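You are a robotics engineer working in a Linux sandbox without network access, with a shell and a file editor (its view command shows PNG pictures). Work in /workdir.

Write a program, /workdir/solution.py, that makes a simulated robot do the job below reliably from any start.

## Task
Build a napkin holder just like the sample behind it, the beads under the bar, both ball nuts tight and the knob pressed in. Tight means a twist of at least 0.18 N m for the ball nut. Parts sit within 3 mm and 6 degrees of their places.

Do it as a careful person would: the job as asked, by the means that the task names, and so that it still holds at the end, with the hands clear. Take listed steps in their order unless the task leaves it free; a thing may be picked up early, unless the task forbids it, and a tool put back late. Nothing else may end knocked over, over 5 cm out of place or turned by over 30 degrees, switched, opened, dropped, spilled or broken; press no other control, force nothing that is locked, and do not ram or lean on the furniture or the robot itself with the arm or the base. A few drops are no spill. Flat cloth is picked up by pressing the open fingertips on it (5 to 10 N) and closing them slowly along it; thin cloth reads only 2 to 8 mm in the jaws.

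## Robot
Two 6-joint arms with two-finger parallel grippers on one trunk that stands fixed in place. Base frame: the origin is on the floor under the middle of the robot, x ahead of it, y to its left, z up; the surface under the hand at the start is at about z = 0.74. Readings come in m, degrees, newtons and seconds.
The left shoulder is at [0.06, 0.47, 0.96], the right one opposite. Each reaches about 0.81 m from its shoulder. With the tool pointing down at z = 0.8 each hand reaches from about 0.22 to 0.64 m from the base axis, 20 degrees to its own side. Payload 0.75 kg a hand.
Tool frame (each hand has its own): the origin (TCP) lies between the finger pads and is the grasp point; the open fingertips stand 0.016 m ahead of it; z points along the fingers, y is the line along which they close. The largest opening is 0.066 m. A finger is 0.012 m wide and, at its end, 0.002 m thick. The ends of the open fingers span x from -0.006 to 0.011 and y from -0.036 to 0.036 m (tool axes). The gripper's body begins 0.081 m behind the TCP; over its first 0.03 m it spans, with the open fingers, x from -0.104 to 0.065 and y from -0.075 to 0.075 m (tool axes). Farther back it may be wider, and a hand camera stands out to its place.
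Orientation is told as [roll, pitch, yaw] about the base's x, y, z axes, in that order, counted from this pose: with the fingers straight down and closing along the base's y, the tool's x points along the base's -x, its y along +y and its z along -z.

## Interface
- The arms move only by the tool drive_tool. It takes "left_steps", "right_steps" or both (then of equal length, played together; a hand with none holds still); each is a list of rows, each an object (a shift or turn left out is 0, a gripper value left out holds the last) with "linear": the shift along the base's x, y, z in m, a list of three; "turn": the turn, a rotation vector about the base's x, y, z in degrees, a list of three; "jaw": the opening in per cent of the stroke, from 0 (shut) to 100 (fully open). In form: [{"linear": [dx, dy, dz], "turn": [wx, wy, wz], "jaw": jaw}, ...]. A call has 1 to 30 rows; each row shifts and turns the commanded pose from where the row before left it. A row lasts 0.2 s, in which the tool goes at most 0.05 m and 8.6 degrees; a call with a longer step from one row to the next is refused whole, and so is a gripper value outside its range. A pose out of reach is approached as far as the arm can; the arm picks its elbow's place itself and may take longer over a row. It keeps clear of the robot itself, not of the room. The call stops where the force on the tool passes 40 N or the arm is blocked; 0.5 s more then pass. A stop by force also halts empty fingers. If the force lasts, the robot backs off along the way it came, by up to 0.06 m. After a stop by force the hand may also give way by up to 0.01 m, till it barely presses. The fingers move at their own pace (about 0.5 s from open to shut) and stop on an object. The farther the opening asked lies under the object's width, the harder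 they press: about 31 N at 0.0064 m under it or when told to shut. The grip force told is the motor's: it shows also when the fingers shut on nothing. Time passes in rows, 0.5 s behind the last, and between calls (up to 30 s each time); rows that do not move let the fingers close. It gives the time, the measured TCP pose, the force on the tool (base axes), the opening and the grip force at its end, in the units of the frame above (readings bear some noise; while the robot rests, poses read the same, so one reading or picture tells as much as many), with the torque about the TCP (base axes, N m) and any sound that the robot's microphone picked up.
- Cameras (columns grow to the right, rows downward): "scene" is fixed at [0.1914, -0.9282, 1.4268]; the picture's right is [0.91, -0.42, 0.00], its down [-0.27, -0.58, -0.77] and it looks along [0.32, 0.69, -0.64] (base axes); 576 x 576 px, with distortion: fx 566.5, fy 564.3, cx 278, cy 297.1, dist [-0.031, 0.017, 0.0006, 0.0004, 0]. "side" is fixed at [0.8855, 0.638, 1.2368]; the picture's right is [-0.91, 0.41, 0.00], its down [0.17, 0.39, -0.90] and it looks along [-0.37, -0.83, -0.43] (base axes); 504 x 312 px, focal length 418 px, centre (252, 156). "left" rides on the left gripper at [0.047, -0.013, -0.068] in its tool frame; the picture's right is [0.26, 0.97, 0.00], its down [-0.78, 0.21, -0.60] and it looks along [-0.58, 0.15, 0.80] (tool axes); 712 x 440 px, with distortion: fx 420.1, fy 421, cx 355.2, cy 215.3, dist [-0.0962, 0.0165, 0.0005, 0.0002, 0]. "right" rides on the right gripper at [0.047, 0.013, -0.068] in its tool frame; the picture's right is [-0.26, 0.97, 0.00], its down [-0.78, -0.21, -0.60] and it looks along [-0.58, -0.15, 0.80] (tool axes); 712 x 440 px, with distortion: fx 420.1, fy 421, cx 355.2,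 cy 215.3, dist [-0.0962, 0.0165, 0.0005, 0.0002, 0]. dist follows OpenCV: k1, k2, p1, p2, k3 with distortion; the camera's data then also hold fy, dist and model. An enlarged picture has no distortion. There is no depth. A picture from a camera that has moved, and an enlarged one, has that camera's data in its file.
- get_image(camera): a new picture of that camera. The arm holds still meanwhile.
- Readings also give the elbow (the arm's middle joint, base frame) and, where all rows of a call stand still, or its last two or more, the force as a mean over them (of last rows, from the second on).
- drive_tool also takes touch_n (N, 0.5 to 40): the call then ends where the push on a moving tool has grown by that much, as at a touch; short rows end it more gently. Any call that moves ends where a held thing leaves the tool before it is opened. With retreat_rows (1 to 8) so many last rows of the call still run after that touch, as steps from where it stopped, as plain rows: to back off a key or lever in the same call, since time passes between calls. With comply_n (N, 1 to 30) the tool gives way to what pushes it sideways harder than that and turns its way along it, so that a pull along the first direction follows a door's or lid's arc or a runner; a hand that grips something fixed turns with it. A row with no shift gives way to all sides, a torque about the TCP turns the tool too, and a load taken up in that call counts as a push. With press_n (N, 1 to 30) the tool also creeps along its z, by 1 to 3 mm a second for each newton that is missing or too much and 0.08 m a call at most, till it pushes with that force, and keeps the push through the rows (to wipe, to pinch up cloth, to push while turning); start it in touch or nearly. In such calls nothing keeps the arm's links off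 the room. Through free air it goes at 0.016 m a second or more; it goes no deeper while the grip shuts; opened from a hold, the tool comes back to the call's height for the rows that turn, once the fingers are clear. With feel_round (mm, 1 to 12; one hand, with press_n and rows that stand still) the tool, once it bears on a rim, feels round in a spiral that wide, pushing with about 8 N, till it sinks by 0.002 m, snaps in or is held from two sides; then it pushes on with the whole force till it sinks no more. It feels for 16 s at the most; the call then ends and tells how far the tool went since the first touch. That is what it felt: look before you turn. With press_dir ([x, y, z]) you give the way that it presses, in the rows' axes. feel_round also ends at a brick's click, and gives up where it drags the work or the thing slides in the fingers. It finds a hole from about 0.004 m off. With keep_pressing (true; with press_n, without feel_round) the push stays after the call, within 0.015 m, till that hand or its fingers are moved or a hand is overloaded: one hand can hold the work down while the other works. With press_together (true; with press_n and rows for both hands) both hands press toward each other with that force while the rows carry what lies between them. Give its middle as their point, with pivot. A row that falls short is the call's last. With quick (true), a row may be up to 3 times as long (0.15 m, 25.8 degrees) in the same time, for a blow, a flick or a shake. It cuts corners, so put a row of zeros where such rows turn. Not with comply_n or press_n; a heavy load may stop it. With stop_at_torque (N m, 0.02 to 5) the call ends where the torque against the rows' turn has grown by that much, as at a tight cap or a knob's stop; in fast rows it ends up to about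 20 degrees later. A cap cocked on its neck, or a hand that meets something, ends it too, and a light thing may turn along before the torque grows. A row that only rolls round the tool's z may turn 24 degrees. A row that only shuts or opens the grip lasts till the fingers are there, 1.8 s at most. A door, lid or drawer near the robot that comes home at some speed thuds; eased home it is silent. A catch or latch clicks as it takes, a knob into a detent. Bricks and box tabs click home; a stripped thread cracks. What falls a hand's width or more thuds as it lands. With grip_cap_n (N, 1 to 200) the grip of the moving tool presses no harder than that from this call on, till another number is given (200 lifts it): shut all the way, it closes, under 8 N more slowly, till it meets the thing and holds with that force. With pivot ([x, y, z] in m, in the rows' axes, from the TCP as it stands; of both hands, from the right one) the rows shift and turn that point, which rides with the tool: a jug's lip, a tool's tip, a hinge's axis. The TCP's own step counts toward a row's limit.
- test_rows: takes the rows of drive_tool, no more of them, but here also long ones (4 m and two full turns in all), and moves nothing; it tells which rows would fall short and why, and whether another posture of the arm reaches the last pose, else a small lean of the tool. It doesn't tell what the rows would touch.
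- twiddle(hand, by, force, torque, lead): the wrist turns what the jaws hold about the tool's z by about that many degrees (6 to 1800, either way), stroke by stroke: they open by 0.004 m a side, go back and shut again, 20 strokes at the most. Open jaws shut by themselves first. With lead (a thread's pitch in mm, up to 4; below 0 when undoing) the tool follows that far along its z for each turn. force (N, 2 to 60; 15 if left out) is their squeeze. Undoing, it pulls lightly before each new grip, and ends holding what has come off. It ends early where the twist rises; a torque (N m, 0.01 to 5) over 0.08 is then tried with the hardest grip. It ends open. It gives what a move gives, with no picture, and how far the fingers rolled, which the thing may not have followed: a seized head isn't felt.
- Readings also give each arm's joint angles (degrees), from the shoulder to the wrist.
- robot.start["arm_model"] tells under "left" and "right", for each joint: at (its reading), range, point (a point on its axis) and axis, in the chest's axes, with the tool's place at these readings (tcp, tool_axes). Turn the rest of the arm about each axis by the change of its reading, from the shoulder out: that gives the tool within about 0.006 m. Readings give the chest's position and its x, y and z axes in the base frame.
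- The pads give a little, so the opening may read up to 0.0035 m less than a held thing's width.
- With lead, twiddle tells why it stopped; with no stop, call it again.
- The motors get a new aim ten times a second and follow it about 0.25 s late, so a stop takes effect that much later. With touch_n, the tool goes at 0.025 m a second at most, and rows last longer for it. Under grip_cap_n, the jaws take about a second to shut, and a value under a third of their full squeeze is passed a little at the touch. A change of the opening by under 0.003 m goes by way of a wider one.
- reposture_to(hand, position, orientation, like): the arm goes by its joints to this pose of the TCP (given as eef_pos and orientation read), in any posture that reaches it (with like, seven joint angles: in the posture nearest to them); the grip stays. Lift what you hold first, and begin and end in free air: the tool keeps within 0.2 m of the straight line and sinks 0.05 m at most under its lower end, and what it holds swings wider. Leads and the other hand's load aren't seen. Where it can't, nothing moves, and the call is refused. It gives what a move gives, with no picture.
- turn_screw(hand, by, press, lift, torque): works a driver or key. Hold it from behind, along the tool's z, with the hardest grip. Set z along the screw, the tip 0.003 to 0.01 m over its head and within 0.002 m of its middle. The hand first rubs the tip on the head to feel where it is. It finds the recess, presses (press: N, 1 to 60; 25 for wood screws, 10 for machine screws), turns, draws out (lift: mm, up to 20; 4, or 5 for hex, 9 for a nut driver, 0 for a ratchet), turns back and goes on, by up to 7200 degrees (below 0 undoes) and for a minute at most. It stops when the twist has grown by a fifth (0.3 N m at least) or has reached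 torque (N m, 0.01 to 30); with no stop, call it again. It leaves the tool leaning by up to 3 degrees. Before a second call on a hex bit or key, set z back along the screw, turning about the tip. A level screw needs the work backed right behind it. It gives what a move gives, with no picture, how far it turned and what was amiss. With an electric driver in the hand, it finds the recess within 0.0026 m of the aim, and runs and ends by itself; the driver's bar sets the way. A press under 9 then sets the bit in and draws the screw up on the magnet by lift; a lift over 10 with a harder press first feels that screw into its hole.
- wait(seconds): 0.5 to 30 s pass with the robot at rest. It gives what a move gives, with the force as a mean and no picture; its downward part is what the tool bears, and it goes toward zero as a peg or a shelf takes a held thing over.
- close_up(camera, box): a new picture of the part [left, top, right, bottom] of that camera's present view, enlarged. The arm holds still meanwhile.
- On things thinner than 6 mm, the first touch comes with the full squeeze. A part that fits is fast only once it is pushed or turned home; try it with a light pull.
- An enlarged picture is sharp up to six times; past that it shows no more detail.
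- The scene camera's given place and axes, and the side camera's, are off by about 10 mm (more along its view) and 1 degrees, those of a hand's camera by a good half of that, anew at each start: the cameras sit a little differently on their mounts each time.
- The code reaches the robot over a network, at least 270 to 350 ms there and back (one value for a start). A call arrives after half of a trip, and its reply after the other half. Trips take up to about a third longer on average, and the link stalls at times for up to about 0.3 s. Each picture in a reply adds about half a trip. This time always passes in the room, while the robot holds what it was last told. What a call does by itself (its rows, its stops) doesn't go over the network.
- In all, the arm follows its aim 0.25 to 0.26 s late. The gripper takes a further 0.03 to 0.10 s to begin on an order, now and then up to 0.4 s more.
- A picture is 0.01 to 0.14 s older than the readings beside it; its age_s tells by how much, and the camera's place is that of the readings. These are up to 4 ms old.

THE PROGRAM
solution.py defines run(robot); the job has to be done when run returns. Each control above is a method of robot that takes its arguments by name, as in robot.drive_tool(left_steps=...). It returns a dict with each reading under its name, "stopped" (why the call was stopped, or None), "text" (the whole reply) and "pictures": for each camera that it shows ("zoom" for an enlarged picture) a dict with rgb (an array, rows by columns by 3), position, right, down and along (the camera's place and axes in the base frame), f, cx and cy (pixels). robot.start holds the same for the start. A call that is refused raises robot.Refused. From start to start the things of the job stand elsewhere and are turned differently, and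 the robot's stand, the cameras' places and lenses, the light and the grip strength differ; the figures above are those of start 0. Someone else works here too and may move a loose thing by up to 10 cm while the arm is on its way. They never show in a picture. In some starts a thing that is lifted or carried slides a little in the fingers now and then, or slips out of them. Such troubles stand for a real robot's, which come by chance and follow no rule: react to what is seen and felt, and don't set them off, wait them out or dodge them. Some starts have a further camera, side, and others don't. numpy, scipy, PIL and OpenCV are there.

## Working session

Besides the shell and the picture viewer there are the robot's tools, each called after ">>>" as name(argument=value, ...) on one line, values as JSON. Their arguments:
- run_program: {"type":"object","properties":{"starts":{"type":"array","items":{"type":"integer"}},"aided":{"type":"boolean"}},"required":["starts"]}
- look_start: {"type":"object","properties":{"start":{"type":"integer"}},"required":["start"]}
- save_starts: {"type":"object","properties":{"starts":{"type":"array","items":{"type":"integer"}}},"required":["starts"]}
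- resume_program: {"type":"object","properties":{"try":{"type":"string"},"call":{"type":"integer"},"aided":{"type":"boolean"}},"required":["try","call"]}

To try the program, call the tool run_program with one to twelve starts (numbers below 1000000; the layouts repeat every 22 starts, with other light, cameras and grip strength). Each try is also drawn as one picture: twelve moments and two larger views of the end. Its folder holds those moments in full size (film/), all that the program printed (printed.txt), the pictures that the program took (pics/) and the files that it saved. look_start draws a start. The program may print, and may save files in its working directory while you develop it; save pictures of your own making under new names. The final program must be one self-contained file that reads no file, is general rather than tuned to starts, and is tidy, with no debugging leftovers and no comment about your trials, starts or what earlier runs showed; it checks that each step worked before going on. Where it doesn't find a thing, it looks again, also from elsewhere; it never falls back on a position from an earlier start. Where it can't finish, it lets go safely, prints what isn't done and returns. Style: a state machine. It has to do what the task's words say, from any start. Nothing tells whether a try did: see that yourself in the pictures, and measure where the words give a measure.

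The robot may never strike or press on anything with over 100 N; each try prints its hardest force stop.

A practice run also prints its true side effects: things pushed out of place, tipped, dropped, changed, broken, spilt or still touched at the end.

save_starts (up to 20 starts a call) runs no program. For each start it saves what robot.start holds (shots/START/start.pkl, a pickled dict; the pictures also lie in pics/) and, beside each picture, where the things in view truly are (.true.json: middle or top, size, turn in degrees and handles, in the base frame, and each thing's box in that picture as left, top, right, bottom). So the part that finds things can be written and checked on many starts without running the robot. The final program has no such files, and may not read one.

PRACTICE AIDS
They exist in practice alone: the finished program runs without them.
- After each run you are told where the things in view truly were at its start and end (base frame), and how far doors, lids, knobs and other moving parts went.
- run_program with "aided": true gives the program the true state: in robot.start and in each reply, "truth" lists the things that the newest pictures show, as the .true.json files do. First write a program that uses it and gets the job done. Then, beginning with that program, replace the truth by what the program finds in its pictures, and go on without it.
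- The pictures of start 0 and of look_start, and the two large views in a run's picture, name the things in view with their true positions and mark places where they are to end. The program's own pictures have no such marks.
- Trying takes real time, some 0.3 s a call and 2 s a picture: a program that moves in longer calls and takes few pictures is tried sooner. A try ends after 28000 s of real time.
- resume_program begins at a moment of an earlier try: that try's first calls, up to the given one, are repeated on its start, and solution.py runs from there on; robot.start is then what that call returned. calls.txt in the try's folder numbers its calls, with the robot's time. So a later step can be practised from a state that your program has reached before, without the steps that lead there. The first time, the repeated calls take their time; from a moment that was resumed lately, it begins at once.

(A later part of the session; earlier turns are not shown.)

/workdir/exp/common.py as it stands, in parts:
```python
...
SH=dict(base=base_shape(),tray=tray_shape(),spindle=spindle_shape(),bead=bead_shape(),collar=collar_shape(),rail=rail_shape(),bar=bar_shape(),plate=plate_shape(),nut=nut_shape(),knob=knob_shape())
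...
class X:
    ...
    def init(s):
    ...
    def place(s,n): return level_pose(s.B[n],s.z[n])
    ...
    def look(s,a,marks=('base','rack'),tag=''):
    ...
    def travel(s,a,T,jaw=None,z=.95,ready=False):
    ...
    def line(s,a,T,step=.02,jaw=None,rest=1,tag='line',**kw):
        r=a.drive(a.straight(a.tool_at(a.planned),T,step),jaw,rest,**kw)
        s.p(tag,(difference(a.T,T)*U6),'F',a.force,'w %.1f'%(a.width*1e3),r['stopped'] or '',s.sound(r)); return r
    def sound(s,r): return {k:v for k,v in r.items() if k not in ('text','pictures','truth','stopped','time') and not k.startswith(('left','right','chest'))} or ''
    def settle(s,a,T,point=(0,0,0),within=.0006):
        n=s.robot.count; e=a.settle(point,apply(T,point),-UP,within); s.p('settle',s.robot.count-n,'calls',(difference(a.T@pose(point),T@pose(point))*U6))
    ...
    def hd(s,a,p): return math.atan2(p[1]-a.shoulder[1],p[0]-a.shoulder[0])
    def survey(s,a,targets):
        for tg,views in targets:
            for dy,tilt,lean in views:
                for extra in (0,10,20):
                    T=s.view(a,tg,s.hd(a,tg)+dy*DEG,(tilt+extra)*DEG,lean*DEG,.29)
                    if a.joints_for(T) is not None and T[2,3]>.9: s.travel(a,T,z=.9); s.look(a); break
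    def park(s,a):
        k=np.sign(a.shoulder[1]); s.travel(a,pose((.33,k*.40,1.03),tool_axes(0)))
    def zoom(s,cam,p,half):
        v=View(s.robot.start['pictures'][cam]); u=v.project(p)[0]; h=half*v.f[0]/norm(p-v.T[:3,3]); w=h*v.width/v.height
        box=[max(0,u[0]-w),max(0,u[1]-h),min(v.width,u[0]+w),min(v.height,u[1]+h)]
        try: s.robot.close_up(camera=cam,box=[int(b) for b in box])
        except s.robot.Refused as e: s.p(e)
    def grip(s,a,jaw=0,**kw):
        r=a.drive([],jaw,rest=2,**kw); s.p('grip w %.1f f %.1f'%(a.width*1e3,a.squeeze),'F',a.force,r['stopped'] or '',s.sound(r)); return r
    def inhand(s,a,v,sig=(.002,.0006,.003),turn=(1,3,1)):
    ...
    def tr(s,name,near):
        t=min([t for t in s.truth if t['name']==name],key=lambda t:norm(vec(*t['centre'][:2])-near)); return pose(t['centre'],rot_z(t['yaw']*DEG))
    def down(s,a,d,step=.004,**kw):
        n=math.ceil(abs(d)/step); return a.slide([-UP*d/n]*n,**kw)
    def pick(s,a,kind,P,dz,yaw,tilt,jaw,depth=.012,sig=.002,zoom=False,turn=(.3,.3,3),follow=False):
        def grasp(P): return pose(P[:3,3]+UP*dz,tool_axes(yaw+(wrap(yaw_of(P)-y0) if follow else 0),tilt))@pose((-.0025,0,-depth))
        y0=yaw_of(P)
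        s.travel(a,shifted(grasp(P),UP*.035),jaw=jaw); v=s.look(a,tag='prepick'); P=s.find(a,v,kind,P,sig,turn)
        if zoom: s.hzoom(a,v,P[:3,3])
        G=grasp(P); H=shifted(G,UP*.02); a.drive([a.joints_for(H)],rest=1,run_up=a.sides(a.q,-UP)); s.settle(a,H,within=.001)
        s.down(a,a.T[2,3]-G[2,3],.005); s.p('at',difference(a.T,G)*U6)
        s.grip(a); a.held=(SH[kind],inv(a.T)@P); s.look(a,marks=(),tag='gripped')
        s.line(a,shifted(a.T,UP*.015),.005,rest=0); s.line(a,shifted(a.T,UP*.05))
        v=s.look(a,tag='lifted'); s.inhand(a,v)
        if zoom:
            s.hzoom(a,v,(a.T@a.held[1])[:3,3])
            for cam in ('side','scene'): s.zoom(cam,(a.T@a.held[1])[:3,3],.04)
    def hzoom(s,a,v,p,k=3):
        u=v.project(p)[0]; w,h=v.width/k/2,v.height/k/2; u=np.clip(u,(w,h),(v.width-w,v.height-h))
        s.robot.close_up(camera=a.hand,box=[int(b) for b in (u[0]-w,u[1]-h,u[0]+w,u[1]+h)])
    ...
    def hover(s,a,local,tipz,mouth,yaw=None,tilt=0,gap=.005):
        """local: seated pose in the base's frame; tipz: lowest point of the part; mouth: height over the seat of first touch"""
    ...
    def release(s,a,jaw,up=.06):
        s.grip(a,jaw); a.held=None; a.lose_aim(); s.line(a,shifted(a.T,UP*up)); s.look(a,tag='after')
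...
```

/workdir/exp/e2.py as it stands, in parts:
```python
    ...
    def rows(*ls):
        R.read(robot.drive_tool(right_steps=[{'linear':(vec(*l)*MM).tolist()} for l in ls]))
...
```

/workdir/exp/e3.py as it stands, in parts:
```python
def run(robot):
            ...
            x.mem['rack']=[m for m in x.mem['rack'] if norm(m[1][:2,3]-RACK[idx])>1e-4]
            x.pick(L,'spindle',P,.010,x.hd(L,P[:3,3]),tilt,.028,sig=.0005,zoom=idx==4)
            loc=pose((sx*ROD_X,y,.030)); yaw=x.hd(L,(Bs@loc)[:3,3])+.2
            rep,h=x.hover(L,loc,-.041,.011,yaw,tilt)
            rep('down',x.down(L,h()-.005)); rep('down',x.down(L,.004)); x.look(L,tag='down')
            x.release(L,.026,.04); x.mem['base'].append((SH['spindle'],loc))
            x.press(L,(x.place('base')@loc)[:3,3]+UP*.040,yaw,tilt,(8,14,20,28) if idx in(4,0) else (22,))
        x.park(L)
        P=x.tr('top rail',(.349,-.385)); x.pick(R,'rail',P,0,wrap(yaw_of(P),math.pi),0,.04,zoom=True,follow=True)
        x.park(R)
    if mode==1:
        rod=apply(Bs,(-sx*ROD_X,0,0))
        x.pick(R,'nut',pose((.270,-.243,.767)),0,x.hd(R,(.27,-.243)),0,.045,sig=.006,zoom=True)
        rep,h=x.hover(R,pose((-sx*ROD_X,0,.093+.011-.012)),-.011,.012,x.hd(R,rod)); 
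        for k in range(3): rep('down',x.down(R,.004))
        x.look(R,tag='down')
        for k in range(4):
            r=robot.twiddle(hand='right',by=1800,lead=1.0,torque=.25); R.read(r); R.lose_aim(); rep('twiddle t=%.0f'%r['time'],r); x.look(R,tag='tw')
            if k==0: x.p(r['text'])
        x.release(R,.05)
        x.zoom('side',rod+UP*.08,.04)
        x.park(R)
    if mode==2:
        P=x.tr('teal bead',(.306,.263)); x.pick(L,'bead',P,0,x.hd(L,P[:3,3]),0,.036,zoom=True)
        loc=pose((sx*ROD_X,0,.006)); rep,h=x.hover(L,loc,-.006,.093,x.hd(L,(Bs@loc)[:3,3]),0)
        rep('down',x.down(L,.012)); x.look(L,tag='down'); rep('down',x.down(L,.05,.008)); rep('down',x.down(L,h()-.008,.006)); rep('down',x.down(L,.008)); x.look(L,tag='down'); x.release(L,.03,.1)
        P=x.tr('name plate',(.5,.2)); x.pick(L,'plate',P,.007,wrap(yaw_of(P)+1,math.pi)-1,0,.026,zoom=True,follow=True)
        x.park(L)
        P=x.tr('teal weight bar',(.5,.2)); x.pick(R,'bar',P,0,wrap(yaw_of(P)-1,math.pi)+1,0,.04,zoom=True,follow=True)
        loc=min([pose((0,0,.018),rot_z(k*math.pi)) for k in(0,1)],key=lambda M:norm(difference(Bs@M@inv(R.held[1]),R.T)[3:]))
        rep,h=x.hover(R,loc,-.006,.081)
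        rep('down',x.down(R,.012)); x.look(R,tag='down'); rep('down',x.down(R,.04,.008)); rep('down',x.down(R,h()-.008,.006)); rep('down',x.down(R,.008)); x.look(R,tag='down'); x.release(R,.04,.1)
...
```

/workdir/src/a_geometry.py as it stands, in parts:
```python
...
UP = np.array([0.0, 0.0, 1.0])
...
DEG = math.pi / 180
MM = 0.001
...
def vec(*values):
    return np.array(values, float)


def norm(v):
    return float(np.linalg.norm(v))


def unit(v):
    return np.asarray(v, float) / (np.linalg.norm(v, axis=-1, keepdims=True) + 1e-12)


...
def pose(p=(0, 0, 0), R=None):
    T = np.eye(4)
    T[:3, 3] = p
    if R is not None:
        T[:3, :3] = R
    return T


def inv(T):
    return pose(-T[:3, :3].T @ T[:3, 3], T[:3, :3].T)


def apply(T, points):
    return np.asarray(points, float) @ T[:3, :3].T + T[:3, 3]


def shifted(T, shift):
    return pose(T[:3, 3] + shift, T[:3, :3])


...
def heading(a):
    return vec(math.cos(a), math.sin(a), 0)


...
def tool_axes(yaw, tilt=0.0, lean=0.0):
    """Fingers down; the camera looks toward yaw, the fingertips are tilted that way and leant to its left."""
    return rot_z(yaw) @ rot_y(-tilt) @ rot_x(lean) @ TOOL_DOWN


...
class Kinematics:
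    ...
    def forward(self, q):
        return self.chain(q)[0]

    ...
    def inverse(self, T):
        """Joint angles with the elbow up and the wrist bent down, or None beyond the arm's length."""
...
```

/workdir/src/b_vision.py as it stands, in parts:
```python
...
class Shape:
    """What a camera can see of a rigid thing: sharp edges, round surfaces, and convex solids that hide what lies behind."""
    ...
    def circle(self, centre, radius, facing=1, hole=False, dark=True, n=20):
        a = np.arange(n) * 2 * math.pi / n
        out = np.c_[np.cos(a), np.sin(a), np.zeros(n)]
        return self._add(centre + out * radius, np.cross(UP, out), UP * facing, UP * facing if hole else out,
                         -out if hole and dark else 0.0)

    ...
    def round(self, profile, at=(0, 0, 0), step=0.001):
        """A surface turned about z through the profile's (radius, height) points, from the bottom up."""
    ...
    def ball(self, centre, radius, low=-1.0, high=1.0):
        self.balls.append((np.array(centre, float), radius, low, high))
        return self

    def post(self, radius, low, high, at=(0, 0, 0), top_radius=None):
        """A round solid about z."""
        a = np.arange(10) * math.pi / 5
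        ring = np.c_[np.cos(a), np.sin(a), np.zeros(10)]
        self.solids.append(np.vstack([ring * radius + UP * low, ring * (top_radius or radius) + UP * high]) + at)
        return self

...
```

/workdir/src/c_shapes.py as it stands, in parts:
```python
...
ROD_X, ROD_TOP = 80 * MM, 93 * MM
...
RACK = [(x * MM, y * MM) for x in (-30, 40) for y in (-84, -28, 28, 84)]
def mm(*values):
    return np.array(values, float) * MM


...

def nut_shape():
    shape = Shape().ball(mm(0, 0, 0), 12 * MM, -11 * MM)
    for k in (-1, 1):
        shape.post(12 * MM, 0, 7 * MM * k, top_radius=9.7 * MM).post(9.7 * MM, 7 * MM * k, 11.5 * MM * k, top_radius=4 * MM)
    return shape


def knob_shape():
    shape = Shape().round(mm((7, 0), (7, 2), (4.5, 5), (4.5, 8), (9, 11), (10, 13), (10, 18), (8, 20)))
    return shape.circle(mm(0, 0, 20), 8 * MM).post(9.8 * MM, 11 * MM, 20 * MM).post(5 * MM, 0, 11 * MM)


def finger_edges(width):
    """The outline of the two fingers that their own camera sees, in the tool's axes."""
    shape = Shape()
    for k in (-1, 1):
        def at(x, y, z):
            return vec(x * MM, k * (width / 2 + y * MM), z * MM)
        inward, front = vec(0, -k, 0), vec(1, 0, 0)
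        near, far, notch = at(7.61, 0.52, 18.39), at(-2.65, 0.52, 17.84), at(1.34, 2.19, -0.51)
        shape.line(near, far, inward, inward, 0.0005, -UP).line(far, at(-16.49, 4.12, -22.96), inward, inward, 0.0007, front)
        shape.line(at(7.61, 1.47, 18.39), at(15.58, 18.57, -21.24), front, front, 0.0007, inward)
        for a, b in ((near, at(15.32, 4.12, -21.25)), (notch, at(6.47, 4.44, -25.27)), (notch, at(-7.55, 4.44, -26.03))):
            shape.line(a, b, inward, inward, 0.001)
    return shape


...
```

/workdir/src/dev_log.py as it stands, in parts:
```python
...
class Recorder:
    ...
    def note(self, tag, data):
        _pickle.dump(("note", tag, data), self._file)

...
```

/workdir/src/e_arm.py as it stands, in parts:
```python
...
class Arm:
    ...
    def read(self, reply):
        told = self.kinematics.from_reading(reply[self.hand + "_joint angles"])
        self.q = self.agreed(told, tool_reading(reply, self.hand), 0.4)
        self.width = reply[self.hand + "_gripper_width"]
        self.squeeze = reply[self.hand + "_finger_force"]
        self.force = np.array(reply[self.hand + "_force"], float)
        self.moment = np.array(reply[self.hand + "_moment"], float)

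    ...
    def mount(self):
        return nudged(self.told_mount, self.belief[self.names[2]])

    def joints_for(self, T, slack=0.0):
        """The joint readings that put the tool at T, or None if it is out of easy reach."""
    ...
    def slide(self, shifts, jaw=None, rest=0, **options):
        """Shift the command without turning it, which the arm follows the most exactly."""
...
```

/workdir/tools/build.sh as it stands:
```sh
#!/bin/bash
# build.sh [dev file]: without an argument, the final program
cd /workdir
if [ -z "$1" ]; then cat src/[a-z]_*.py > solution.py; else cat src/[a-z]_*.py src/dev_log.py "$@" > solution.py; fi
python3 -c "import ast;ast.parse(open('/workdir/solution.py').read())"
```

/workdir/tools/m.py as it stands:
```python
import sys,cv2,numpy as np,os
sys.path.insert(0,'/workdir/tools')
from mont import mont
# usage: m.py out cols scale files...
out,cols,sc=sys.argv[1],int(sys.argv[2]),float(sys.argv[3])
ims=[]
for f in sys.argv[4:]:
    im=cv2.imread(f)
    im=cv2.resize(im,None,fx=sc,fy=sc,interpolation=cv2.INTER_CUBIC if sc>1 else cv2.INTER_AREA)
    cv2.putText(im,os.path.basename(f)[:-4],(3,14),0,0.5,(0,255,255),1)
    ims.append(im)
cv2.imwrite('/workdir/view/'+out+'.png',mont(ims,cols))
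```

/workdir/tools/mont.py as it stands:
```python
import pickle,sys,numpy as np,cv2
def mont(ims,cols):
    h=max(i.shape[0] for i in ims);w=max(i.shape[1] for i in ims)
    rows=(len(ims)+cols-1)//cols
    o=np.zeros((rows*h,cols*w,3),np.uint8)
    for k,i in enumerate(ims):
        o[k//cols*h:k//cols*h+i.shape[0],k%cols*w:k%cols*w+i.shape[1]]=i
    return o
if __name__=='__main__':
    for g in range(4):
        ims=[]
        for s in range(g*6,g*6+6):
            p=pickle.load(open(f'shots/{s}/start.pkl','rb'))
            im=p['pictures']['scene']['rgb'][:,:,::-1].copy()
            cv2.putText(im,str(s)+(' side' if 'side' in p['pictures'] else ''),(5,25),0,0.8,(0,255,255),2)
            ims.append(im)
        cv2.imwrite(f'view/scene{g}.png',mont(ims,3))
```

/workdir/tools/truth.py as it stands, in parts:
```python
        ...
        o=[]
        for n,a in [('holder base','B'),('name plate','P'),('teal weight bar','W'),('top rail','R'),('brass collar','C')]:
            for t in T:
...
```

```bash
cd /workdir; python3 - <<'E'
s=open('src/c_shapes.py').read()
a=s.index('def nut_shape'); b=s.index('def finger_edges')
s=s[:a]+'''def nut_shape():
    shape = Shape().ball(mm(0, 0, 0), 12 * MM, -10 * MM).round(mm((6.6, -14), (6.6, -10)))
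    for k in (-1, 1):
        shape.post(12 * MM, 0, 7 * MM * k, top_radius=9.7 * MM).post(9.7 * MM, 7 * MM * k, 11.5 * MM * k, top_radius=4 * MM)
    return shape


def knob_shape():
    shape = Shape().round(mm((3.5, -8), (3.5, 0))).round(mm((7, 0), (7, 3), (4.5, 6), (4.5, 12))).round(mm((10.3, 12), (10.3, 20), (8, 22)))
    return shape.circle(mm(0, 0, 22), 8 * MM).post(10.2 * MM, 12 * MM, 22 * MM).post(4.5 * MM, 0, 12 * MM)


'''+s[b:]
open('src/c_shapes.py','w').write(s)
E
cat > exp/e4.py <<'E'
def run(robot):
    robot=Recorder(robot); x=X(robot); x.init(); L,R=x.L,x.R
    n=int(_os.getcwd().split('start')[-1]); mode=3 if n==13 else n//22
    Bs=x.place('base'); views=[(0,0,0),(50,10,0),(-40,10,-10)]
    x.park(L); x.survey(R,[(Bs[:3,3],views+[(90,-10,0)])])
    def st(tag,a,r): x.p(tag,a.T[:3,3]*1e3,'F',a.force,'M',a.moment*100,'w %.1f f %.1f'%(a.width*1e3,a.squeeze),'q6 %.0f'%(a.q[5]/DEG),r['stopped'] or '',x.sound(r),'t %.0f'%r['time'])
    if mode==0:
        for p,tilt,inward in (((.42,-.25),0,0),((.42,-.25),0,.6),((.33,-.27),0,.6),((.42,-.25),25,.7)):
            tip=vec(*p,.756); hd=x.hd(R,tip); T=pose(tip+UP*.004,tool_axes(hd,tilt*DEG))@pose((-.0025,0,-.018))
            x.travel(R,T,jaw=0,ready=True,z=.9); x.settle(R,T,within=.001); robot.note('stiff',(p,tilt,inward))
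            st('d',R,x.down(R,.004,rest=2))
            for k in range(12):
                r=R.slide([(-UP-heading(hd)*inward)*.0025],rest=2); st('d',R,r); robot.note('cmd',(R.aim,R.q,R.force,R.moment))
                if R.force[2]>24: break
            for j in range(k+1):
                r=R.slide([(UP+heading(hd)*inward)*.0025],rest=2); st('u',R,r); robot.note('cmd',(R.aim,R.q,R.force,R.moment))
            R.planned=R.q; x.line(R,shifted(R.T,UP*.04))
        P=x.tr('top rail',(.349,-.385)); tip=apply(P,(.018,0,.006)); hd=x.hd(R,tip); T=pose(tip+UP*.004,tool_axes(hd))@pose((-.0025,0,-.018))
        x.travel(R,T,ready=True,z=.9); x.settle(R,T,within=.001); x.look(R,tag='drag'); x.down(R,.004); st('p',R,R.slide([(-UP-heading(hd)*.6)*.004],rest=2))
        for k in range(5): st('drag',R,R.slide([vec(.004,0,0)]*3,rest=1))
        x.look(R,tag='drag'); R.planned=R.q; x.line(R,shifted(R.T,UP*.05)); x.look(R,tag='drag'); x.park(R)
    if mode==1:
        sx=-1 if norm(apply(Bs,(.08,0,0))-L.shoulder)<norm(apply(Bs,(-.08,0,0))-L.shoulder) else 1
        rod=apply(Bs,(sx*ROD_X,0,0))
        x.gx=0; x.pick(R,'nut',pose((.269,-.246,.771)),0,x.hd(R,(.27,-.243)),0,.045,depth=.011,sig=.003)
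        for sgn in(1,-1):
            T=pose(rod+UP*.14,tool_axes(x.hd(R,rod)+sgn*140*DEG)); q=R.joints_for(T)
            if q is not None and q[5]<0: yaw=x.hd(R,rod)+sgn*140*DEG
        rep,h=x.hover(R,pose((sx*ROD_X,0,.093+.014)),-.014,0,yaw,gap=.004); z=lambda:x.zoom('side',rod+UP*.095,.025)
        z()
        for k in range(3): rep('down',x.down(R,.003,rest=2))
        z()
        def roll(deg,feed,**kw):
            ax=R.kinematics.forward(R.aim)[:3,2]; m=math.ceil(abs(deg)/23); rows=[]
            for i in range(m):
                rows.append({'turn':(ax*deg/m).tolist()})
                if feed and i%4==3: rows.append({'linear':[0,0,-feed*4/m]})
            r=robot.drive_tool(right_steps=rows+[{},{}],**kw); R.read(r); R.aim=R.aim+vec(0,0,0,0,0,deg*DEG)
            if feed: R.aim=R.kinematics.inverse(shifted(R.kinematics.forward(R.aim),-UP*feed*4*(m//4)/m))
            R.planned=R.q; st('roll',R,r); return r
        for k in range(16):
            roll(140,.0004); roll(140,.0004); x.grip(R,.034); roll(-280,0); z(); x.grip(R); x.p('h',h()*1e3)
        x.release(R,.05); z(); x.park(R)
    if mode==2:
        x.park(R); x.survey(L,[(x.place('rack')[:3,3],[(0,0,0),(60,0,0),(-50,-10,10)]),(Bs[:3,3],views[:2])]); x.park(L)
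        def show(a,o,dz,half):
            k=np.sign(a.shoulder[1]); p=vec(.42,k*.10,.97); hd=x.hd(o,p)
            for j,yaw in enumerate((hd+math.pi if False else hd+k*-math.pi/2,hd+k*-math.pi*.9)):
                x.travel(a,pose(p,tool_axes(yaw)),z=.93); c=(a.T@a.held[1])[:3,3]+UP*dz
                if j==0:
                    Rc=tool_axes(hd,25*DEG)@o.mount[:3,:3]; x.travel(o,pose(c-Rc@unit(vec(0,.42,1))*.27,Rc)@inv(o.mount),z=.9)
                v=x.look(o,marks=(),tag='show'); x.hzoom(o,v,c,half); robot.note('show',(o.hand,v.T,a.T@a.held[1]))
            x.park(o)
        def putback(a,G):
            x.travel(a,shifted(G,UP*.02),ready=True); x.settle(a,shifted(G,UP*.02)); x.down(a,.02); x.release(a,.04,.08); x.park(a)
        for a,o,kind,P,dz,jaw,zz,half in((R,L,'nut',pose((.269,-.246,.771)),0,.045,0,5),(R,L,'knob',pose((.270,-.316,.756)),.017,.045,.008,5),
              (R,L,'collar',x.tr('brass collar',(.29,0)),.002,.036,0,6),(L,R,'bead',x.tr('teal bead',(.306,.263)),0,.036,0,6),
              (L,R,'spindle',x.place('rack')@pose((*RACK[3],.030)),.034,.028,0,2.6)):
            x.pick(a,kind,P,dz,x.hd(a,P[:3,3]),0,jaw,sig=.003 if kind!='spindle' else .0005,depth=.014,zoom=False); G=x.G
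            show(a,o,zz,half)
            if kind!='spindle': putback(a,G)
            else:
                c=(a.T@a.held[1])[:3,3]; Rc=tool_axes(x.hd(o,c),25*DEG)@o.mount[:3,:3]; x.travel(o,pose(c-Rc@unit(vec(0,.42,1))*.27,Rc)@inv(o.mount),z=.9); v=x.look(o,marks=(),tag='show')
                for d in(-.025,0,.025): x.hzoom(o,v,c+UP*d,6)
                c=apply(x.place('rack'),(*RACK[0],.05)); x.park(a); Rc=tool_axes(x.hd(o,c),25*DEG)@o.mount[:3,:3]; x.travel(o,pose(c-Rc@unit(vec(0,.42,1))*.33,Rc)@inv(o.mount),z=.95); v=x.look(o,tag='show')
                for i in(0,4): x.hzoom(o,v,apply(x.place('rack'),(*RACK[i],.05)),5)
                x.park(o)
    if mode==3:
        rod=min([apply(Bs,(k*ROD_X,0,0)) for k in(-1,1)],key=lambda p:p[0]); hd=x.hd(R,rod)
        G=pose(rod+UP*.03,tool_axes(hd,18*DEG))@pose((-.0025,0,-.012)); x.travel(R,shifted(G,UP*.03),jaw=.03,z=.97); x.look(R,tag='rod'); x.line(R,G,.005); x.grip(R)
        for k in range(4):
            x.line(R,shifted(G,vec(-.03,-.006,0)*(k+1)),.006); x.look(R,marks=(),tag='drag')
        x.grip(R,.03); x.line(R,shifted(R.T,UP*.1)); x.park(R)
E
python3 - <<'E'
s=open('/workdir/exp/common.py').read()
s=s.replace("@pose((-.0025,0,-depth))\n        y0","@pose((-getattr(s,'gx',.0025),0,-depth))\n        y0")
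s=s.replace("s.grip(a); a.held=(SH[kind],inv(a.T)@P);","s.grip(a); s.G=a.T; a.held=(SH[kind],inv(a.T)@P);")
open('/workdir/exp/common.py','w').write(s)
E
tools/build.sh exp/common.py exp/e4.py
```

```text
(no output)
```

>>> run_program(starts=[6,28,50,13], aided=true)

```text
start 6: the program crashed; ended at 104 s after 59 calls; force stops 0; side effects: none; picture: runs/012_start6/film.png
truly, at the start (base frame, m): holder base middle [0.406, -0.067, 0.796], turned 84.0 degrees; teal bead middle [0.288, 0.305, 0.762], turned -123.0 degrees; teal bead middle [0.306, 0.263, 0.762], turned -90.0 degrees; teal weight bar middle [0.476, -0.313, 0.762], turned -89.0 degrees; name plate middle [0.521, 0.235, 0.774], turned -90.0 degrees; dark spindle middle [0.451, 0.319, 0.786], turned -90.0 degrees; dark spindle middle [0.451, 0.151, 0.786], turned -90.0 degrees; dark spindle middle [0.381, 0.263, 0.786], turned -90.0 degrees; dark spindle middle [0.381, 0.207, 0.786], turned -90.0 degrees; pale spindle middle [0.451, 0.263, 0.786], turned -90.0 degrees; pale spindle middle [0.451, 0.207, 0.786], turned -90.0 degrees; pale spindle middle [0.381, 0.319, 0.786], turned -90.0 degrees; pale spindle middle [0.381, 0.151, 0.786], turned -90.0 degrees; top rail middle [0.561, -0.342, 0.755], turned -55.0 degrees; top rail middle [0.349, -0.385, 0.762], turned 74.0 degrees; brass collar middle [0.29, -0.006, 0.744], turned -122.0 degrees
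truly, at the end (base frame, m): holder base middle [0.406, -0.067, 0.796], turned 84.0 degrees; teal bead middle [0.288, 0.305, 0.762], turned -123.0 degrees; teal bead middle [0.306, 0.263, 0.762], turned -90.0 degrees; teal weight bar middle [0.476, -0.313, 0.762], turned -89.0 degrees; name plate middle [0.521, 0.235, 0.774], turned -90.0 degrees; dark spindle middle [0.451, 0.319, 0.786], turned -90.0 degrees; dark spindle middle [0.451, 0.151, 0.786], turned -90.0 degrees; dark spindle middle [0.381, 0.263, 0.786], turned -90.0 degrees; dark spindle middle [0.381, 0.207, 0.786], turned -90.0 degrees; pale spindle middle [0.451, 0.263, 0.786], turned -90.0 degrees; pale spindle middle [0.451, 0.207, 0.786], turned -90.0 degrees; pale spindle middle [0.381, 0.319, 0.786], turned -90.0 degrees; pale spindle middle [0.381, 0.151, 0.786], turned -90.0 degrees; top rail middle [0.561, -0.342, 0.755], turned -56.0 degrees; top rail middle [0.349, -0.385, 0.762], turned 74.0 degrees; brass collar middle [0.29, -0.006, 0.744], turned -122.0 degrees
Traceback (most recent call last):
  File "solution.py", line 1087, in run
    x.travel(R,T,jaw=0,ready=True,z=.9); x.settle(R,T,within=.001); robot.note('stiff',(p,tilt,inward))
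    ~~~~~~~~^^^^^^^^^^^^^^^^^^^^^^^^^^^
  File "solution.py", line 992, in travel
    q=a.joints_for(T,4*DEG); assert q is not None,('unreachable',T[:3,3])
                                    ^^^^^^^^^^^^^
AssertionError: ('unreachable', array([ 0.42, -0.25,  0.78]))

start 28: the program crashed; ended at 265 s after 127 calls; force stops 0; side effects: none; picture: runs/012_start28/film.png
truly, at the start (base frame, m): holder base middle [0.406, -0.067, 0.796], turned 84.0 degrees; teal bead middle [0.288, 0.305, 0.762], turned -123.0 degrees; teal bead middle [0.306, 0.263, 0.762], turned -90.0 degrees; teal weight bar middle [0.476, -0.314, 0.762], turned -89.0 degrees; name plate middle [0.521, 0.234, 0.774], turned -90.0 degrees; dark spindle middle [0.451, 0.318, 0.786], turned -90.0 degrees; dark spindle middle [0.451, 0.15, 0.786], turned -90.0 degrees; dark spindle middle [0.381, 0.263, 0.786], turned -90.0 degrees; dark spindle middle [0.381, 0.207, 0.786], turned -90.0 degrees; pale spindle middle [0.451, 0.262, 0.786], turned -90.0 degrees; pale spindle middle [0.451, 0.206, 0.786], turned -90.0 degrees; pale spindle middle [0.381, 0.319, 0.786], turned -90.0 degrees; pale spindle middle [0.381, 0.151, 0.786], turned -90.0 degrees; top rail middle [0.561, -0.343, 0.755], turned -55.0 degrees; top rail middle [0.349, -0.385, 0.762], turned 74.0 degrees; brass collar middle [0.538, -0.001, 0.744], turned -146.0 degrees
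truly, at the end (base frame, m): holder base middle [0.392, -0.086, 0.796], turned 82.0 degrees; teal bead middle [0.288, 0.305, 0.762], turned -123.0 degrees; teal bead middle [0.306, 0.263, 0.762], turned -90.0 degrees; teal weight bar middle [0.476, -0.314, 0.762], turned -89.0 degrees; name plate middle [0.521, 0.234, 0.774], turned -90.0 degrees; dark spindle middle [0.451, 0.318, 0.786], turned -90.0 degrees; dark spindle middle [0.451, 0.15, 0.786], turned -90.0 degrees; dark spindle middle [0.381, 0.263, 0.786], turned -90.0 degrees; dark spindle middle [0.381, 0.207, 0.786], turned -90.0 degrees; pale spindle middle [0.451, 0.262, 0.786], turned -90.0 degrees; pale spindle middle [0.451, 0.206, 0.786], turned -90.0 degrees; pale spindle middle [0.381, 0.319, 0.786], turned -90.0 degrees; pale spindle middle [0.381, 0.151, 0.786], turned -90.0 degrees; top rail middle [0.561, -0.343, 0.755], turned -56.0 degrees; top rail middle [0.349, -0.385, 0.762], turned 74.0 degrees; brass collar middle [0.29, -0.006, 0.744], turned -122.0 degrees
Traceback (most recent call last):
  File "solution.py", line 1120, in run
    x.release(R,.05); z(); x.park(R)
    ~~~~~~~~~^^^^^^^
  File "solution.py", line 1072, in release
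    s.grip(a,jaw); a.held=None; a.lose_aim(); s.line(a,shifted(a.T,UP*up)); s.look(a,tag='after')
                                              ~~~~~~^^^^^^^^^^^^^^^^^^^^^^
  File "solution.py", line 1005, in line
    r=a.drive(a.straight(a.tool_at(a.planned),T,step),jaw,rest,**kw)
  File "solution.py", line 852, in drive
    for target in path:
                  ^^^^
TypeError: 'NoneType' object is not iterable

start 50: the program ran to its end; ended at 303 s after 156 calls; force stops 0; side effects: nh pale2 is still touched; picture: runs/012_start50/film.png
truly, at the start (base frame, m): holder base middle [0.406, -0.067, 0.796], turned 84.0 degrees; teal bead middle [0.288, 0.305, 0.762], turned -123.0 degrees; teal bead middle [0.306, 0.263, 0.762], turned -90.0 degrees; teal weight bar middle [0.476, -0.314, 0.762], turned -89.0 degrees; name plate middle [0.521, 0.234, 0.774], turned -90.0 degrees; dark spindle middle [0.451, 0.318, 0.786], turned -90.0 degrees; dark spindle middle [0.451, 0.15, 0.786], turned -90.0 degrees; dark spindle middle [0.381, 0.263, 0.786], turned -90.0 degrees; dark spindle middle [0.381, 0.207, 0.786], turned -90.0 degrees; pale spindle middle [0.451, 0.262, 0.786], turned -90.0 degrees; pale spindle middle [0.451, 0.206, 0.786], turned -90.0 degrees; pale spindle middle [0.381, 0.319, 0.786], turned -90.0 degrees; pale spindle middle [0.381, 0.151, 0.786], turned -90.0 degrees; top rail middle [0.561, -0.343, 0.755], turned -55.0 degrees; top rail middle [0.349, -0.385, 0.762], turned 74.0 degrees; brass collar middle [0.29, -0.006, 0.744], turned -122.0 degrees
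truly, at the end (base frame, m): holder base middle [0.406, -0.067, 0.796], turned 84.0 degrees; teal bead middle [0.288, 0.305, 0.762], turned -124.0 degrees; teal bead middle [0.306, 0.263, 0.762], turned -82.0 degrees; teal weight bar middle [0.476, -0.314, 0.762], turned -89.0 degrees; name plate middle [0.521, 0.234, 0.774], turned -90.0 degrees; dark spindle middle [0.451, 0.319, 0.786], turned -90.0 degrees; dark spindle middle [0.451, 0.151, 0.786], turned -90.0 degrees; dark spindle middle [0.381, 0.263, 0.786], turned -90.0 degrees; dark spindle middle [0.381, 0.207, 0.786], turned -90.0 degrees; pale spindle middle [0.451, 0.263, 0.786], turned -90.0 degrees; pale spindle middle [0.451, 0.207, 0.786], turned -90.0 degrees; pale spindle middle [0.329, 0.402, 0.981], turned -66.0 degrees; pale spindle middle [0.381, 0.151, 0.786], turned -90.0 degrees; top rail middle [0.561, -0.343, 0.755], turned -55.0 degrees; top rail middle [0.349, -0.385, 0.762], turned 74.0 degrees; brass collar middle [0.288, -0.005, 0.744], turned -117.0 degrees

start 13: the program ran to its end; ended at 36 s after 20 calls; force stops 0; side effects: none; picture: runs/012_start13/film.png
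truly, at the start (base frame, m): holder base middle [0.556, -0.032, 0.796], turned -174.0 degrees; teal bead middle [0.414, 0.318, 0.762], turned 101.0 degrees; teal bead middle [0.405, 0.247, 0.762], turned -95.0 degrees; teal weight bar middle [0.639, -0.322, 0.762], turned -32.0 degrees; name plate middle [0.617, 0.201, 0.774], turned -95.0 degrees; dark spindle middle [0.554, 0.291, 0.786], turned -95.0 degrees; dark spindle middle [0.54, 0.123, 0.786], turned -95.0 degrees; dark spindle middle [0.48, 0.241, 0.786], turned -95.0 degrees; dark spindle middle [0.475, 0.185, 0.786], turned -95.0 degrees; pale spindle middle [0.549, 0.235, 0.786], turned -95.0 degrees; pale spindle middle [0.545, 0.179, 0.786], turned -95.0 degrees; pale spindle middle [0.484, 0.296, 0.786], turned -95.0 degrees; pale spindle middle [0.47, 0.129, 0.786], turned -95.0 degrees; top rail middle [0.473, -0.241, 0.762], turned 91.0 degrees; top rail middle [0.432, -0.462, 0.762], turned -7.0 degrees; brass collar middle [0.325, 0.123, 0.744], turned 19.0 degrees
truly, at the end (base frame, m): holder base middle [0.434, -0.056, 0.796], turned -174.0 degrees; teal bead middle [0.414, 0.318, 0.762], turned 101.0 degrees; teal bead middle [0.405, 0.247, 0.762], turned -95.0 degrees; teal weight bar middle [0.639, -0.322, 0.762], turned -32.0 degrees; name plate middle [0.617, 0.201, 0.774], turned -95.0 degrees; dark spindle middle [0.554, 0.291, 0.786], turned -95.0 degrees; dark spindle middle [0.54, 0.123, 0.786], turned -95.0 degrees; dark spindle middle [0.48, 0.241, 0.786], turned -95.0 degrees; dark spindle middle [0.475, 0.185, 0.786], turned -95.0 degrees; pale spindle middle [0.549, 0.235, 0.786], turned -95.0 degrees; pale spindle middle [0.545, 0.179, 0.786], turned -95.0 degrees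; pale spindle middle [0.484, 0.296, 0.786], turned -95.0 degrees; pale spindle middle [0.47, 0.129, 0.786], turned -95.0 degrees; top rail middle [0.473, -0.241, 0.762], turned 91.0 degrees; top rail middle [0.432, -0.462, 0.762], turned -7.0 degrees; brass collar middle [0.325, 0.123, 0.744], turned 19.0 degrees
```

```bash
cd /workdir; tail -n +10 runs/012_start6/out.txt | cut -c1-120 | head -62; echo; tail -n +10 runs/012_start28/out.txt | cut -c1-130 | grep -v "^grip w 3" | head -70; tail -n +10 runs/012_start13/out.txt | cut -c1-120
```

```text
travel [ 0.64 -2.77 -0.79  0.09 -0.08  0.2 ]  t=25
settle 3 calls [ 0.96 -0.33  0.74 -0.12  0.26  0.19]
d [ 423.36 -248.74  774.26] F [-1.  -0.9  1.1] M [0. 5. 5.] w 0.1 f 17.1 q6 -0   t 33
d [ 423.15 -248.67  771.92] F [-0.7 -0.9  1.2] M [0. 5. 4.] w 0.1 f 17.0 q6 -0   t 34
d [ 422.9  -248.77  771.27] F [-4.1 -3.4  6.9] M [2. 1. 0.] w 0.1 f 17.3 q6 -0   t 36
d [ 422.94 -248.77  771.23] F [-5.9 -4.3 11.9] M [-1.  7.  3.] w 0.1 f 17.4 q6 -0   t 37
d [ 423.36 -248.58  771.01] F [-7.4 -7.9 17.8] M [-5.  7.  3.] w 0.1 f 17.4 q6 -0   t 39
d [ 423.4  -248.54  770.97] F [-8.8 -7.1 21.7] M [-9. 16.  4.] w 0.1 f 17.7 q6 -0   t 40
d [ 423.4  -248.54  770.97] F [-11.8  -8.5  25.5] M [-11.  17.   2.] w 0.1 f 17.0 q6 -0   t 41
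u [ 423.26 -248.65  770.97] F [-11.6  -9.1  24.3] M [-4.  6.  6.] w 0.1 f 17.0 q6 -0   t 43
u [ 423.22 -248.65  770.97] F [-10.2  -8.1  19.8] M [-3.  1.  5.] w 0.1 f 17.0 q6 -0   t 44
u [ 423.22 -248.65  771.01] F [-8.1 -4.7 15.1] M [-2.  1.  0.] w 0.1 f 17.7 q6 -0   t 46
u [ 423.   -248.72  771.01] F [-4.6 -4.3 10.1] M [-2. -5.  4.] w 0.1 f 17.4 q6 -0   t 47
u [ 423.   -248.72  771.05] F [-1.1 -2.8  7.6] M [0. 0. 0.] w 0.1 f 17.2 q6 -0   t 48
u [ 422.96 -248.72  771.05] F [ 1.3 -1.1  2.2] M [ 3. -3.  5.] w 0.1 f 17.0 q6 -0   t 50
line [ 1.71  1.8  -0.15  0.07 -0.03 -0.13] F [ 0.1  0.2 -2.5] w 0.1  
travel [-1.92 -0.71 -1.38 -0.24  0.14  0.26]  t=55
settle 2 calls [-0.14 -0.36  0.51 -0.58  0.68  0.09]
d [ 421.95 -248.47  774.14] F [-1.8 -1.2  1.2] M [-5.  5.  3.] w 0.1 f 17.0 q6 0   t 61
d [ 423.43 -247.54  773.12] F [0.5 0.1 1.8] M [-5.  1.  3.] w 0.1 f 16.7 q6 0   t 62
d [ 423.13 -247.74  771.06] F [ 2.8 -1.1  6.6] M [-1.  5. -1.] w 0.1 f 17.4 q6 0   t 64
d [ 423.14 -247.75  771.01] F [ 0.8  0.6 10.4] M [-9.  8.  6.] w 0.1 f 17.4 q6 0   t 65
d [ 423.07 -247.8   771.02] F [ 1.9  0.3 13.3] M [-14.  18.   1.] w 0.1 f 16.7 q6 0   t 67
d [ 423.18 -247.75  771.02] F [ 0.4 -1.2 17. ] M [-17.  25.   3.] w 0.1 f 17.4 q6 0   t 68
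d [ 423.12 -247.81  771.25] F [-0.8 -1.3 20.8] M [-18.  24.  -1.] w 0.1 f 17.0 q6 0   t 69
d [ 423.24 -248.25  771.31] F [-1.3 -0.6 21.5] M [-19.  30.   4.] w 0.1 f 17.1 q6 0   t 71
d [ 423.21 -248.26  771.32] F [-1.2 -1.4 25.6] M [-23.  32.   3.] w 0.1 f 17.0 q6 0   t 72
u [ 423.2  -248.26  771.31] F [-2.6 -1.5 22.1] M [-6. 10.  3.] w 0.1 f 17.2 q6 0   t 74
u [ 423.2  -248.25  771.34] F [-1.6 -2.  16.7] M [-2.  5.  2.] w 0.1 f 16.8 q6 0   t 75
u [ 422.64 -248.04  771.11] F [-1.3 -1.4 13.5] M [-2.  1.  3.] w 0.1 f 17.5 q6 0   t 76
u [ 422.69 -247.99  771.32] F [-0.3 -0.6  9.1] M [-5. -5.  1.] w 0.1 f 16.7 q6 0   t 78
u [ 423.09 -247.76  771.54] F [ 0.3 -1.1  6.6] M [ 2. -3.  2.] w 0.1 f 17.6 q6 0   t 79
u [ 421.3  -248.73  771.13] F [-1.3 -1.4  4. ] M [ 7. -8.  4.] w 0.1 f 17.3 q6 0   t 81
u [ 420.38 -249.31  771.4 ] F [-2.4 -2.3  2.6] M [ 0. -7.  2.] w 0.1 f 17.0 q6 0   t 82
u [ 420.36 -249.3   772.22] F [-3.7 -2.4  0.4] M [ 3. -5.  2.] w 0.1 f 16.9 q6 0   t 84
line [ 0.01  0.45  1.97  0.07  0.11 -0.18] F [-0.6 -0.6 -2.7] w 0.1  
travel [-0.3  -0.34 -1.9  -0.12 -0.06  0.1 ]  t=89
settle 0 calls [-0.3  -0.34 -1.9  -0.12 -0.06  0.1 ]
d [ 331.71 -268.77  772.41] F [1.9 0.5 1.9] M [-4.  6.  1.] w 0.1 f 17.1 q6 0   t 91
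d [ 331.18 -269.18  771.37] F [ 1.2 -1.2 12.9] M [-10.  14.   0.] w 0.1 f 17.1 q6 0   t 92
d [ 331.08 -269.43  771.19] F [ 1.4 -0.7 13.9] M [-10.  15.   0.] w 0.1 f 17.4 q6 0   t 94
d [ 331.47 -269.11  771.55] F [-0.4 -1.2 19.9] M [-23.  21.   5.] w 0.1 f 17.3 q6 0   t 95
d [ 331.47 -269.18  771.38] F [-1.2 -1.4 25.3] M [-28.  30.   4.] w 0.1 f 17.1 q6 0   t 96
u [ 331.14 -269.24  771.55] F [-1.7 -2.  21.4] M [-10.   8.   8.] w 0.1 f 16.6 q6 0   t 98
u [ 331.48 -268.93  771.77] F [-0.1 -1.8 11.1] M [-2. -3.  5.] w 0.1 f 17.2 q6 0   t 99
u [ 330.84 -269.22  771.58] F [ 0.9 -1.2  5.1] M [ 5. -8.  3.] w 0.1 f 16.8 q6 0   t 101
u [ 329.46 -270.11  771.44] F [-0.5 -0.1  4.9] M [ 2. -6.  1.] w 0.1 f 17.6 q6 0   t 102
line [ 1.08  1.59  2.47  0.34 -0.12  0.08] F [ 0.  -1.1 -2.9] w 0.1  

travel [ 0.12 -0.92 -3.36 -0.32  0.4  -0.03]  t=24
look 11 prepick [('base', 1.0, 132, 5)]
find nut 1.0 64 [-0.36 -0.91  1.04 -0.   -0.    0.07]
settle 0 calls [ 0.49  0.11  0.85  0.28 -0.41 -0.11]
at [-1.12 -0.15 -0.79  0.23 -0.24 -0.17]
grip w 23.3 f 23.6 F [ 1.  -1.   0.3]  
look 15 gripped []
line [ 1.07  1.58  1.54 -0.    0.04 -0.11] F [ 0.4 -0.7 -2.6] w 23.3  
line [-2.04 -0.25  0.28  0.13  0.14  0.41] F [-1.  -0.9 -3.6] w 23.3  
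look 18 lifted [('base', 0.95, 191, 2)]
inhand 0.3 51 [ 1.23  0.24  1.65  0.05  0.39 -0.06]
travel [ 1.28  0.77 -0.32  0.3  -0.25 -0.06]  t=41
look 20 preplace [('base', 0.97, 168, 3)]
inhand 0.99 44 [ 1.27  1.52 -1.11  0.35 -1.29 -0.41]
settle 3 calls [-1.26 -0.45 -1.18 -0.18  0.33 -0.16]
look 25 above [('base', 0.96, 134, 1)]
down [-1.1  -0.24  1.81] F [0.7 0.  5.2] w 23.3  [] 
down [-0.52  0.04  1.29] F [-0.8 -1.6  7.3] w 23.3  [] 
down [-0.11  1.42  0.29] F [ 0.1 -0.5  9.3] w 23.2  [] 
roll [ 399.06 -142.59  873.16] F [2.6 0.8 7.9] M [ -2. -11.   9.] w 23.2 f 24.1 q6 0   t 59
roll [ 396.35 -145.1   868.13] F [-1.4 -1.4 -1.2] M [ 1. -6.  2.] w 0.1 f 17.8 q6 50 stopped in row 5 (right hand): the held thing
roll [ 398.52 -144.97  870.1 ] F [-0.3  0.4  0.3] M [-1.  7. -9.] w 34.0 f 0.1 q6 -175   t 65
grip w 0.2 f 19.3 F [ 0.  -0.6  0.6]  
h -4.462662647443771
roll [ 396.97 -141.35  869.23] F [1.5 0.6 0. ] M [ 3. -5.  4.] w 0.2 f 18.5 q6 -38   t 70
roll [ 398.3  -144.73  866.34] F [ 2.6  1.2 -0.1] M [2. 0. 0.] w 0.2 f 18.5 q6 104   t 73
roll [ 398.45 -145.92  870.  ] F [-1.  -0.5  0.3] M [-2.  5. -8.] w 33.9 f 0.1 q6 -175   t 78
grip w 0.0 f 18.8 F [-2.1 -1.6 -0.7]  
h -4.51395718183234
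roll [ 395.54 -141.5   866.23] F [4.  3.2 0.8] M [-7.  4.  8.] w 0.0 f 19.2 q6 -38   t 83
roll [ 398.33 -145.07  863.92] F [ 1.7  0.9 -1.8] M [ 6. -7.  6.] w 0.0 f 18.5 q6 104   t 86
roll [ 399.34 -145.    866.62] F [3.1 3.2 0.7] M [-8.  5. -6.] w 34.2 f 0.0 q6 -175   t 91
grip w 0.0 f 19.6 F [2.6 1.6 0.2]  
h -7.9386145979184475
roll [ 396.22 -141.5   867.  ] F [2.5 1.8 0.4] M [-3.  2.  9.] w 0.0 f 18.5 q6 -38   t 96
roll [ 397.76 -146.14  862.78] F [ 1.9  1.6 -1.8] M [ 7. -3.  2.] w 0.0 f 19.2 q6 104   t 99
roll [ 399.79 -143.78  869.02] F [2.  1.9 0.9] M [-3.  6. -9.] w 34.1 f 0.1 q6 -175   t 104
grip w 0.0 f 18.6 F [ 0.   0.1 -0.1]  
h -5.8945104879639665
roll [ 395.64 -141.06  866.27] F [2.2 3.  1.3] M [-8.  2.  3.] w 0.0 f 19.1 q6 -38   t 109
roll [ 396.66 -147.25  861.24] F [-0.6 -0.7 -2.3] M [ 2. -4.  8.] w 0.0 f 18.7 q6 104   t 112
roll [ 399.97 -144.82  867.5 ] F [3.4 3.1 0.5] M [ 0.  5. -8.] w 34.0 f 0.1 q6 -175   t 117
grip w 0.0 f 19.1 F [2.4 1.8 0.1]  
h -7.426071239616028
roll [ 394.97 -140.75  865.87] F [ 2.8  2.6 -0.1] M [-4.  1.  6.] w 0.0 f 18.9 q6 -38   t 122
roll [ 397.81 -146.81  862.  ] F [ 2.   1.  -1.3] M [ 7. -1.  4.] w 0.0 f 18.4 q6 104   t 125
roll [ 399.96 -144.17  867.83] F [3.2 2.8 0.5] M [-3.  5. -8.] w 34.0 f 0.1 q6 -175   t 130
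grip w 0.0 f 18.9 F [2.1 2.5 0.7]  
h -7.2950025376998795
roll [ 395.71 -140.86  866.19] F [1.2 2.2 0. ] M [-5.  0.  4.] w 0.0 f 18.8 q6 -39   t 135
roll [ 399.17 -146.01  861.4 ] F [ 3.3  2.4 -1. ] M [5. 0. 4.] w 0.0 f 18.9 q6 104   t 138
roll [ 399.54 -144.21  866.92] F [ 2.6  2.  -0.3] M [ 1.  3. -9.] w 34.1 f 0.0 q6 -175   t 144
grip w 0.0 f 18.9 F [ 2.8  2.5 -0.3]  
h -7.680384444574417
roll [ 395.06 -141.84  864.98] F [ 1.   1.5 -0.7] M [ 2. -2.  6.] w 0.0 f 18.5 q6 -38   t 149
roll [ 397.38 -146.5   861.03] F [ 0.4  0.1 -1.9] M [7. 0. 5.] w 0.0 f 18.8 q6 104   t 152
roll [ 399.96 -144.67  868.17] F [1.5 1.6 0.1] M [-3.  7. -7.] w 33.9 f 0.0 q6 -175   t 157
grip w 0.3 f 19.0 F [3.  2.1 1. ]  
h -6.92296689766736
roll [ 396.1  -141.33  865.14] F [2.  1.9 0. ] M [-1. -3.  6.] w 0.3 f 18.9 q6 -38   t 162
roll [ 397.37 -145.66  859.56] F [ 2.6  0.6 -1.3] M [ 2. -1.  5.] w 0.3 f 18.9 q6 104   t 164
roll [ 400.35 -144.21  866.79] F [1.9 2.4 0.9] M [-7.  4. -2.] w 33.9 f 0.1 q6 -175   t 170
grip w 0.1 f 19.6 F [3.1 2.4 0.5]  
h -8.748505208700518
roll [ 395.85 -141.69  864.81] F [1.4 1.5 0. ] M [-7.  2.  7.] w 0.1 f 19.1 q6 -38   t 175
roll [ 396.95 -146.21  860.1 ] F [1.5 0.6 0.3] M [-4.  1.  2.] w 0.1 f 18.7 q6 104   t 178
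roll [ 398.37 -145.49  864.53] F [1.4 1.1 0.4] M [-2.  3. -4.] w 33.9 f 0.0 q6 -175   t 183
grip w 0.0 f 18.6 F [ 3.1  1.6 -0.3]  
h -10.019362899551854
roll [ 396.11 -141.59  863.83] F [2.1 2.5 0.7] M [1. 4. 4.] w 0.0 f 18.8 q6 -39   t 188
line [ 6.79 -2.91 -1.12  0.03 -0.31 -0.62] F [7.8 4.8 0.1] w 5.4  
look 11 drag []
line [ 0.27 -1.15 -0.85 -0.18 -0.29 -0.19] F [ 6.   3.8 -2.1] w 5.6  
look 13 drag []
line [ 0.82  0.16 -1.47 -0.25  0.27  0.05] F [ 5.6  5.2 -1.1] w 5.5  
look 15 drag []
line [-2.93 -0.78 -1.36  0.04  0.29  0.25] F [ 5.1  5.2 -3. ] w 5.5  
look 17 drag []
grip w 29.6 f 0.0 F [ 2.3  3.3 -3. ]  
line [-2.96  4.49  1.96  0.05 -0.    0.16] F [ 0.3 -0.3 -3.9] w 29.6  
travel [-0.54 -0.95  1.27  0.01  0.17  0.09]  t=36
```

```bash
cd /workdir; python3 tools/m.py a 6 0.6 runs/012_start28/pics/*_zoom.png
```

```text
(no output)
```

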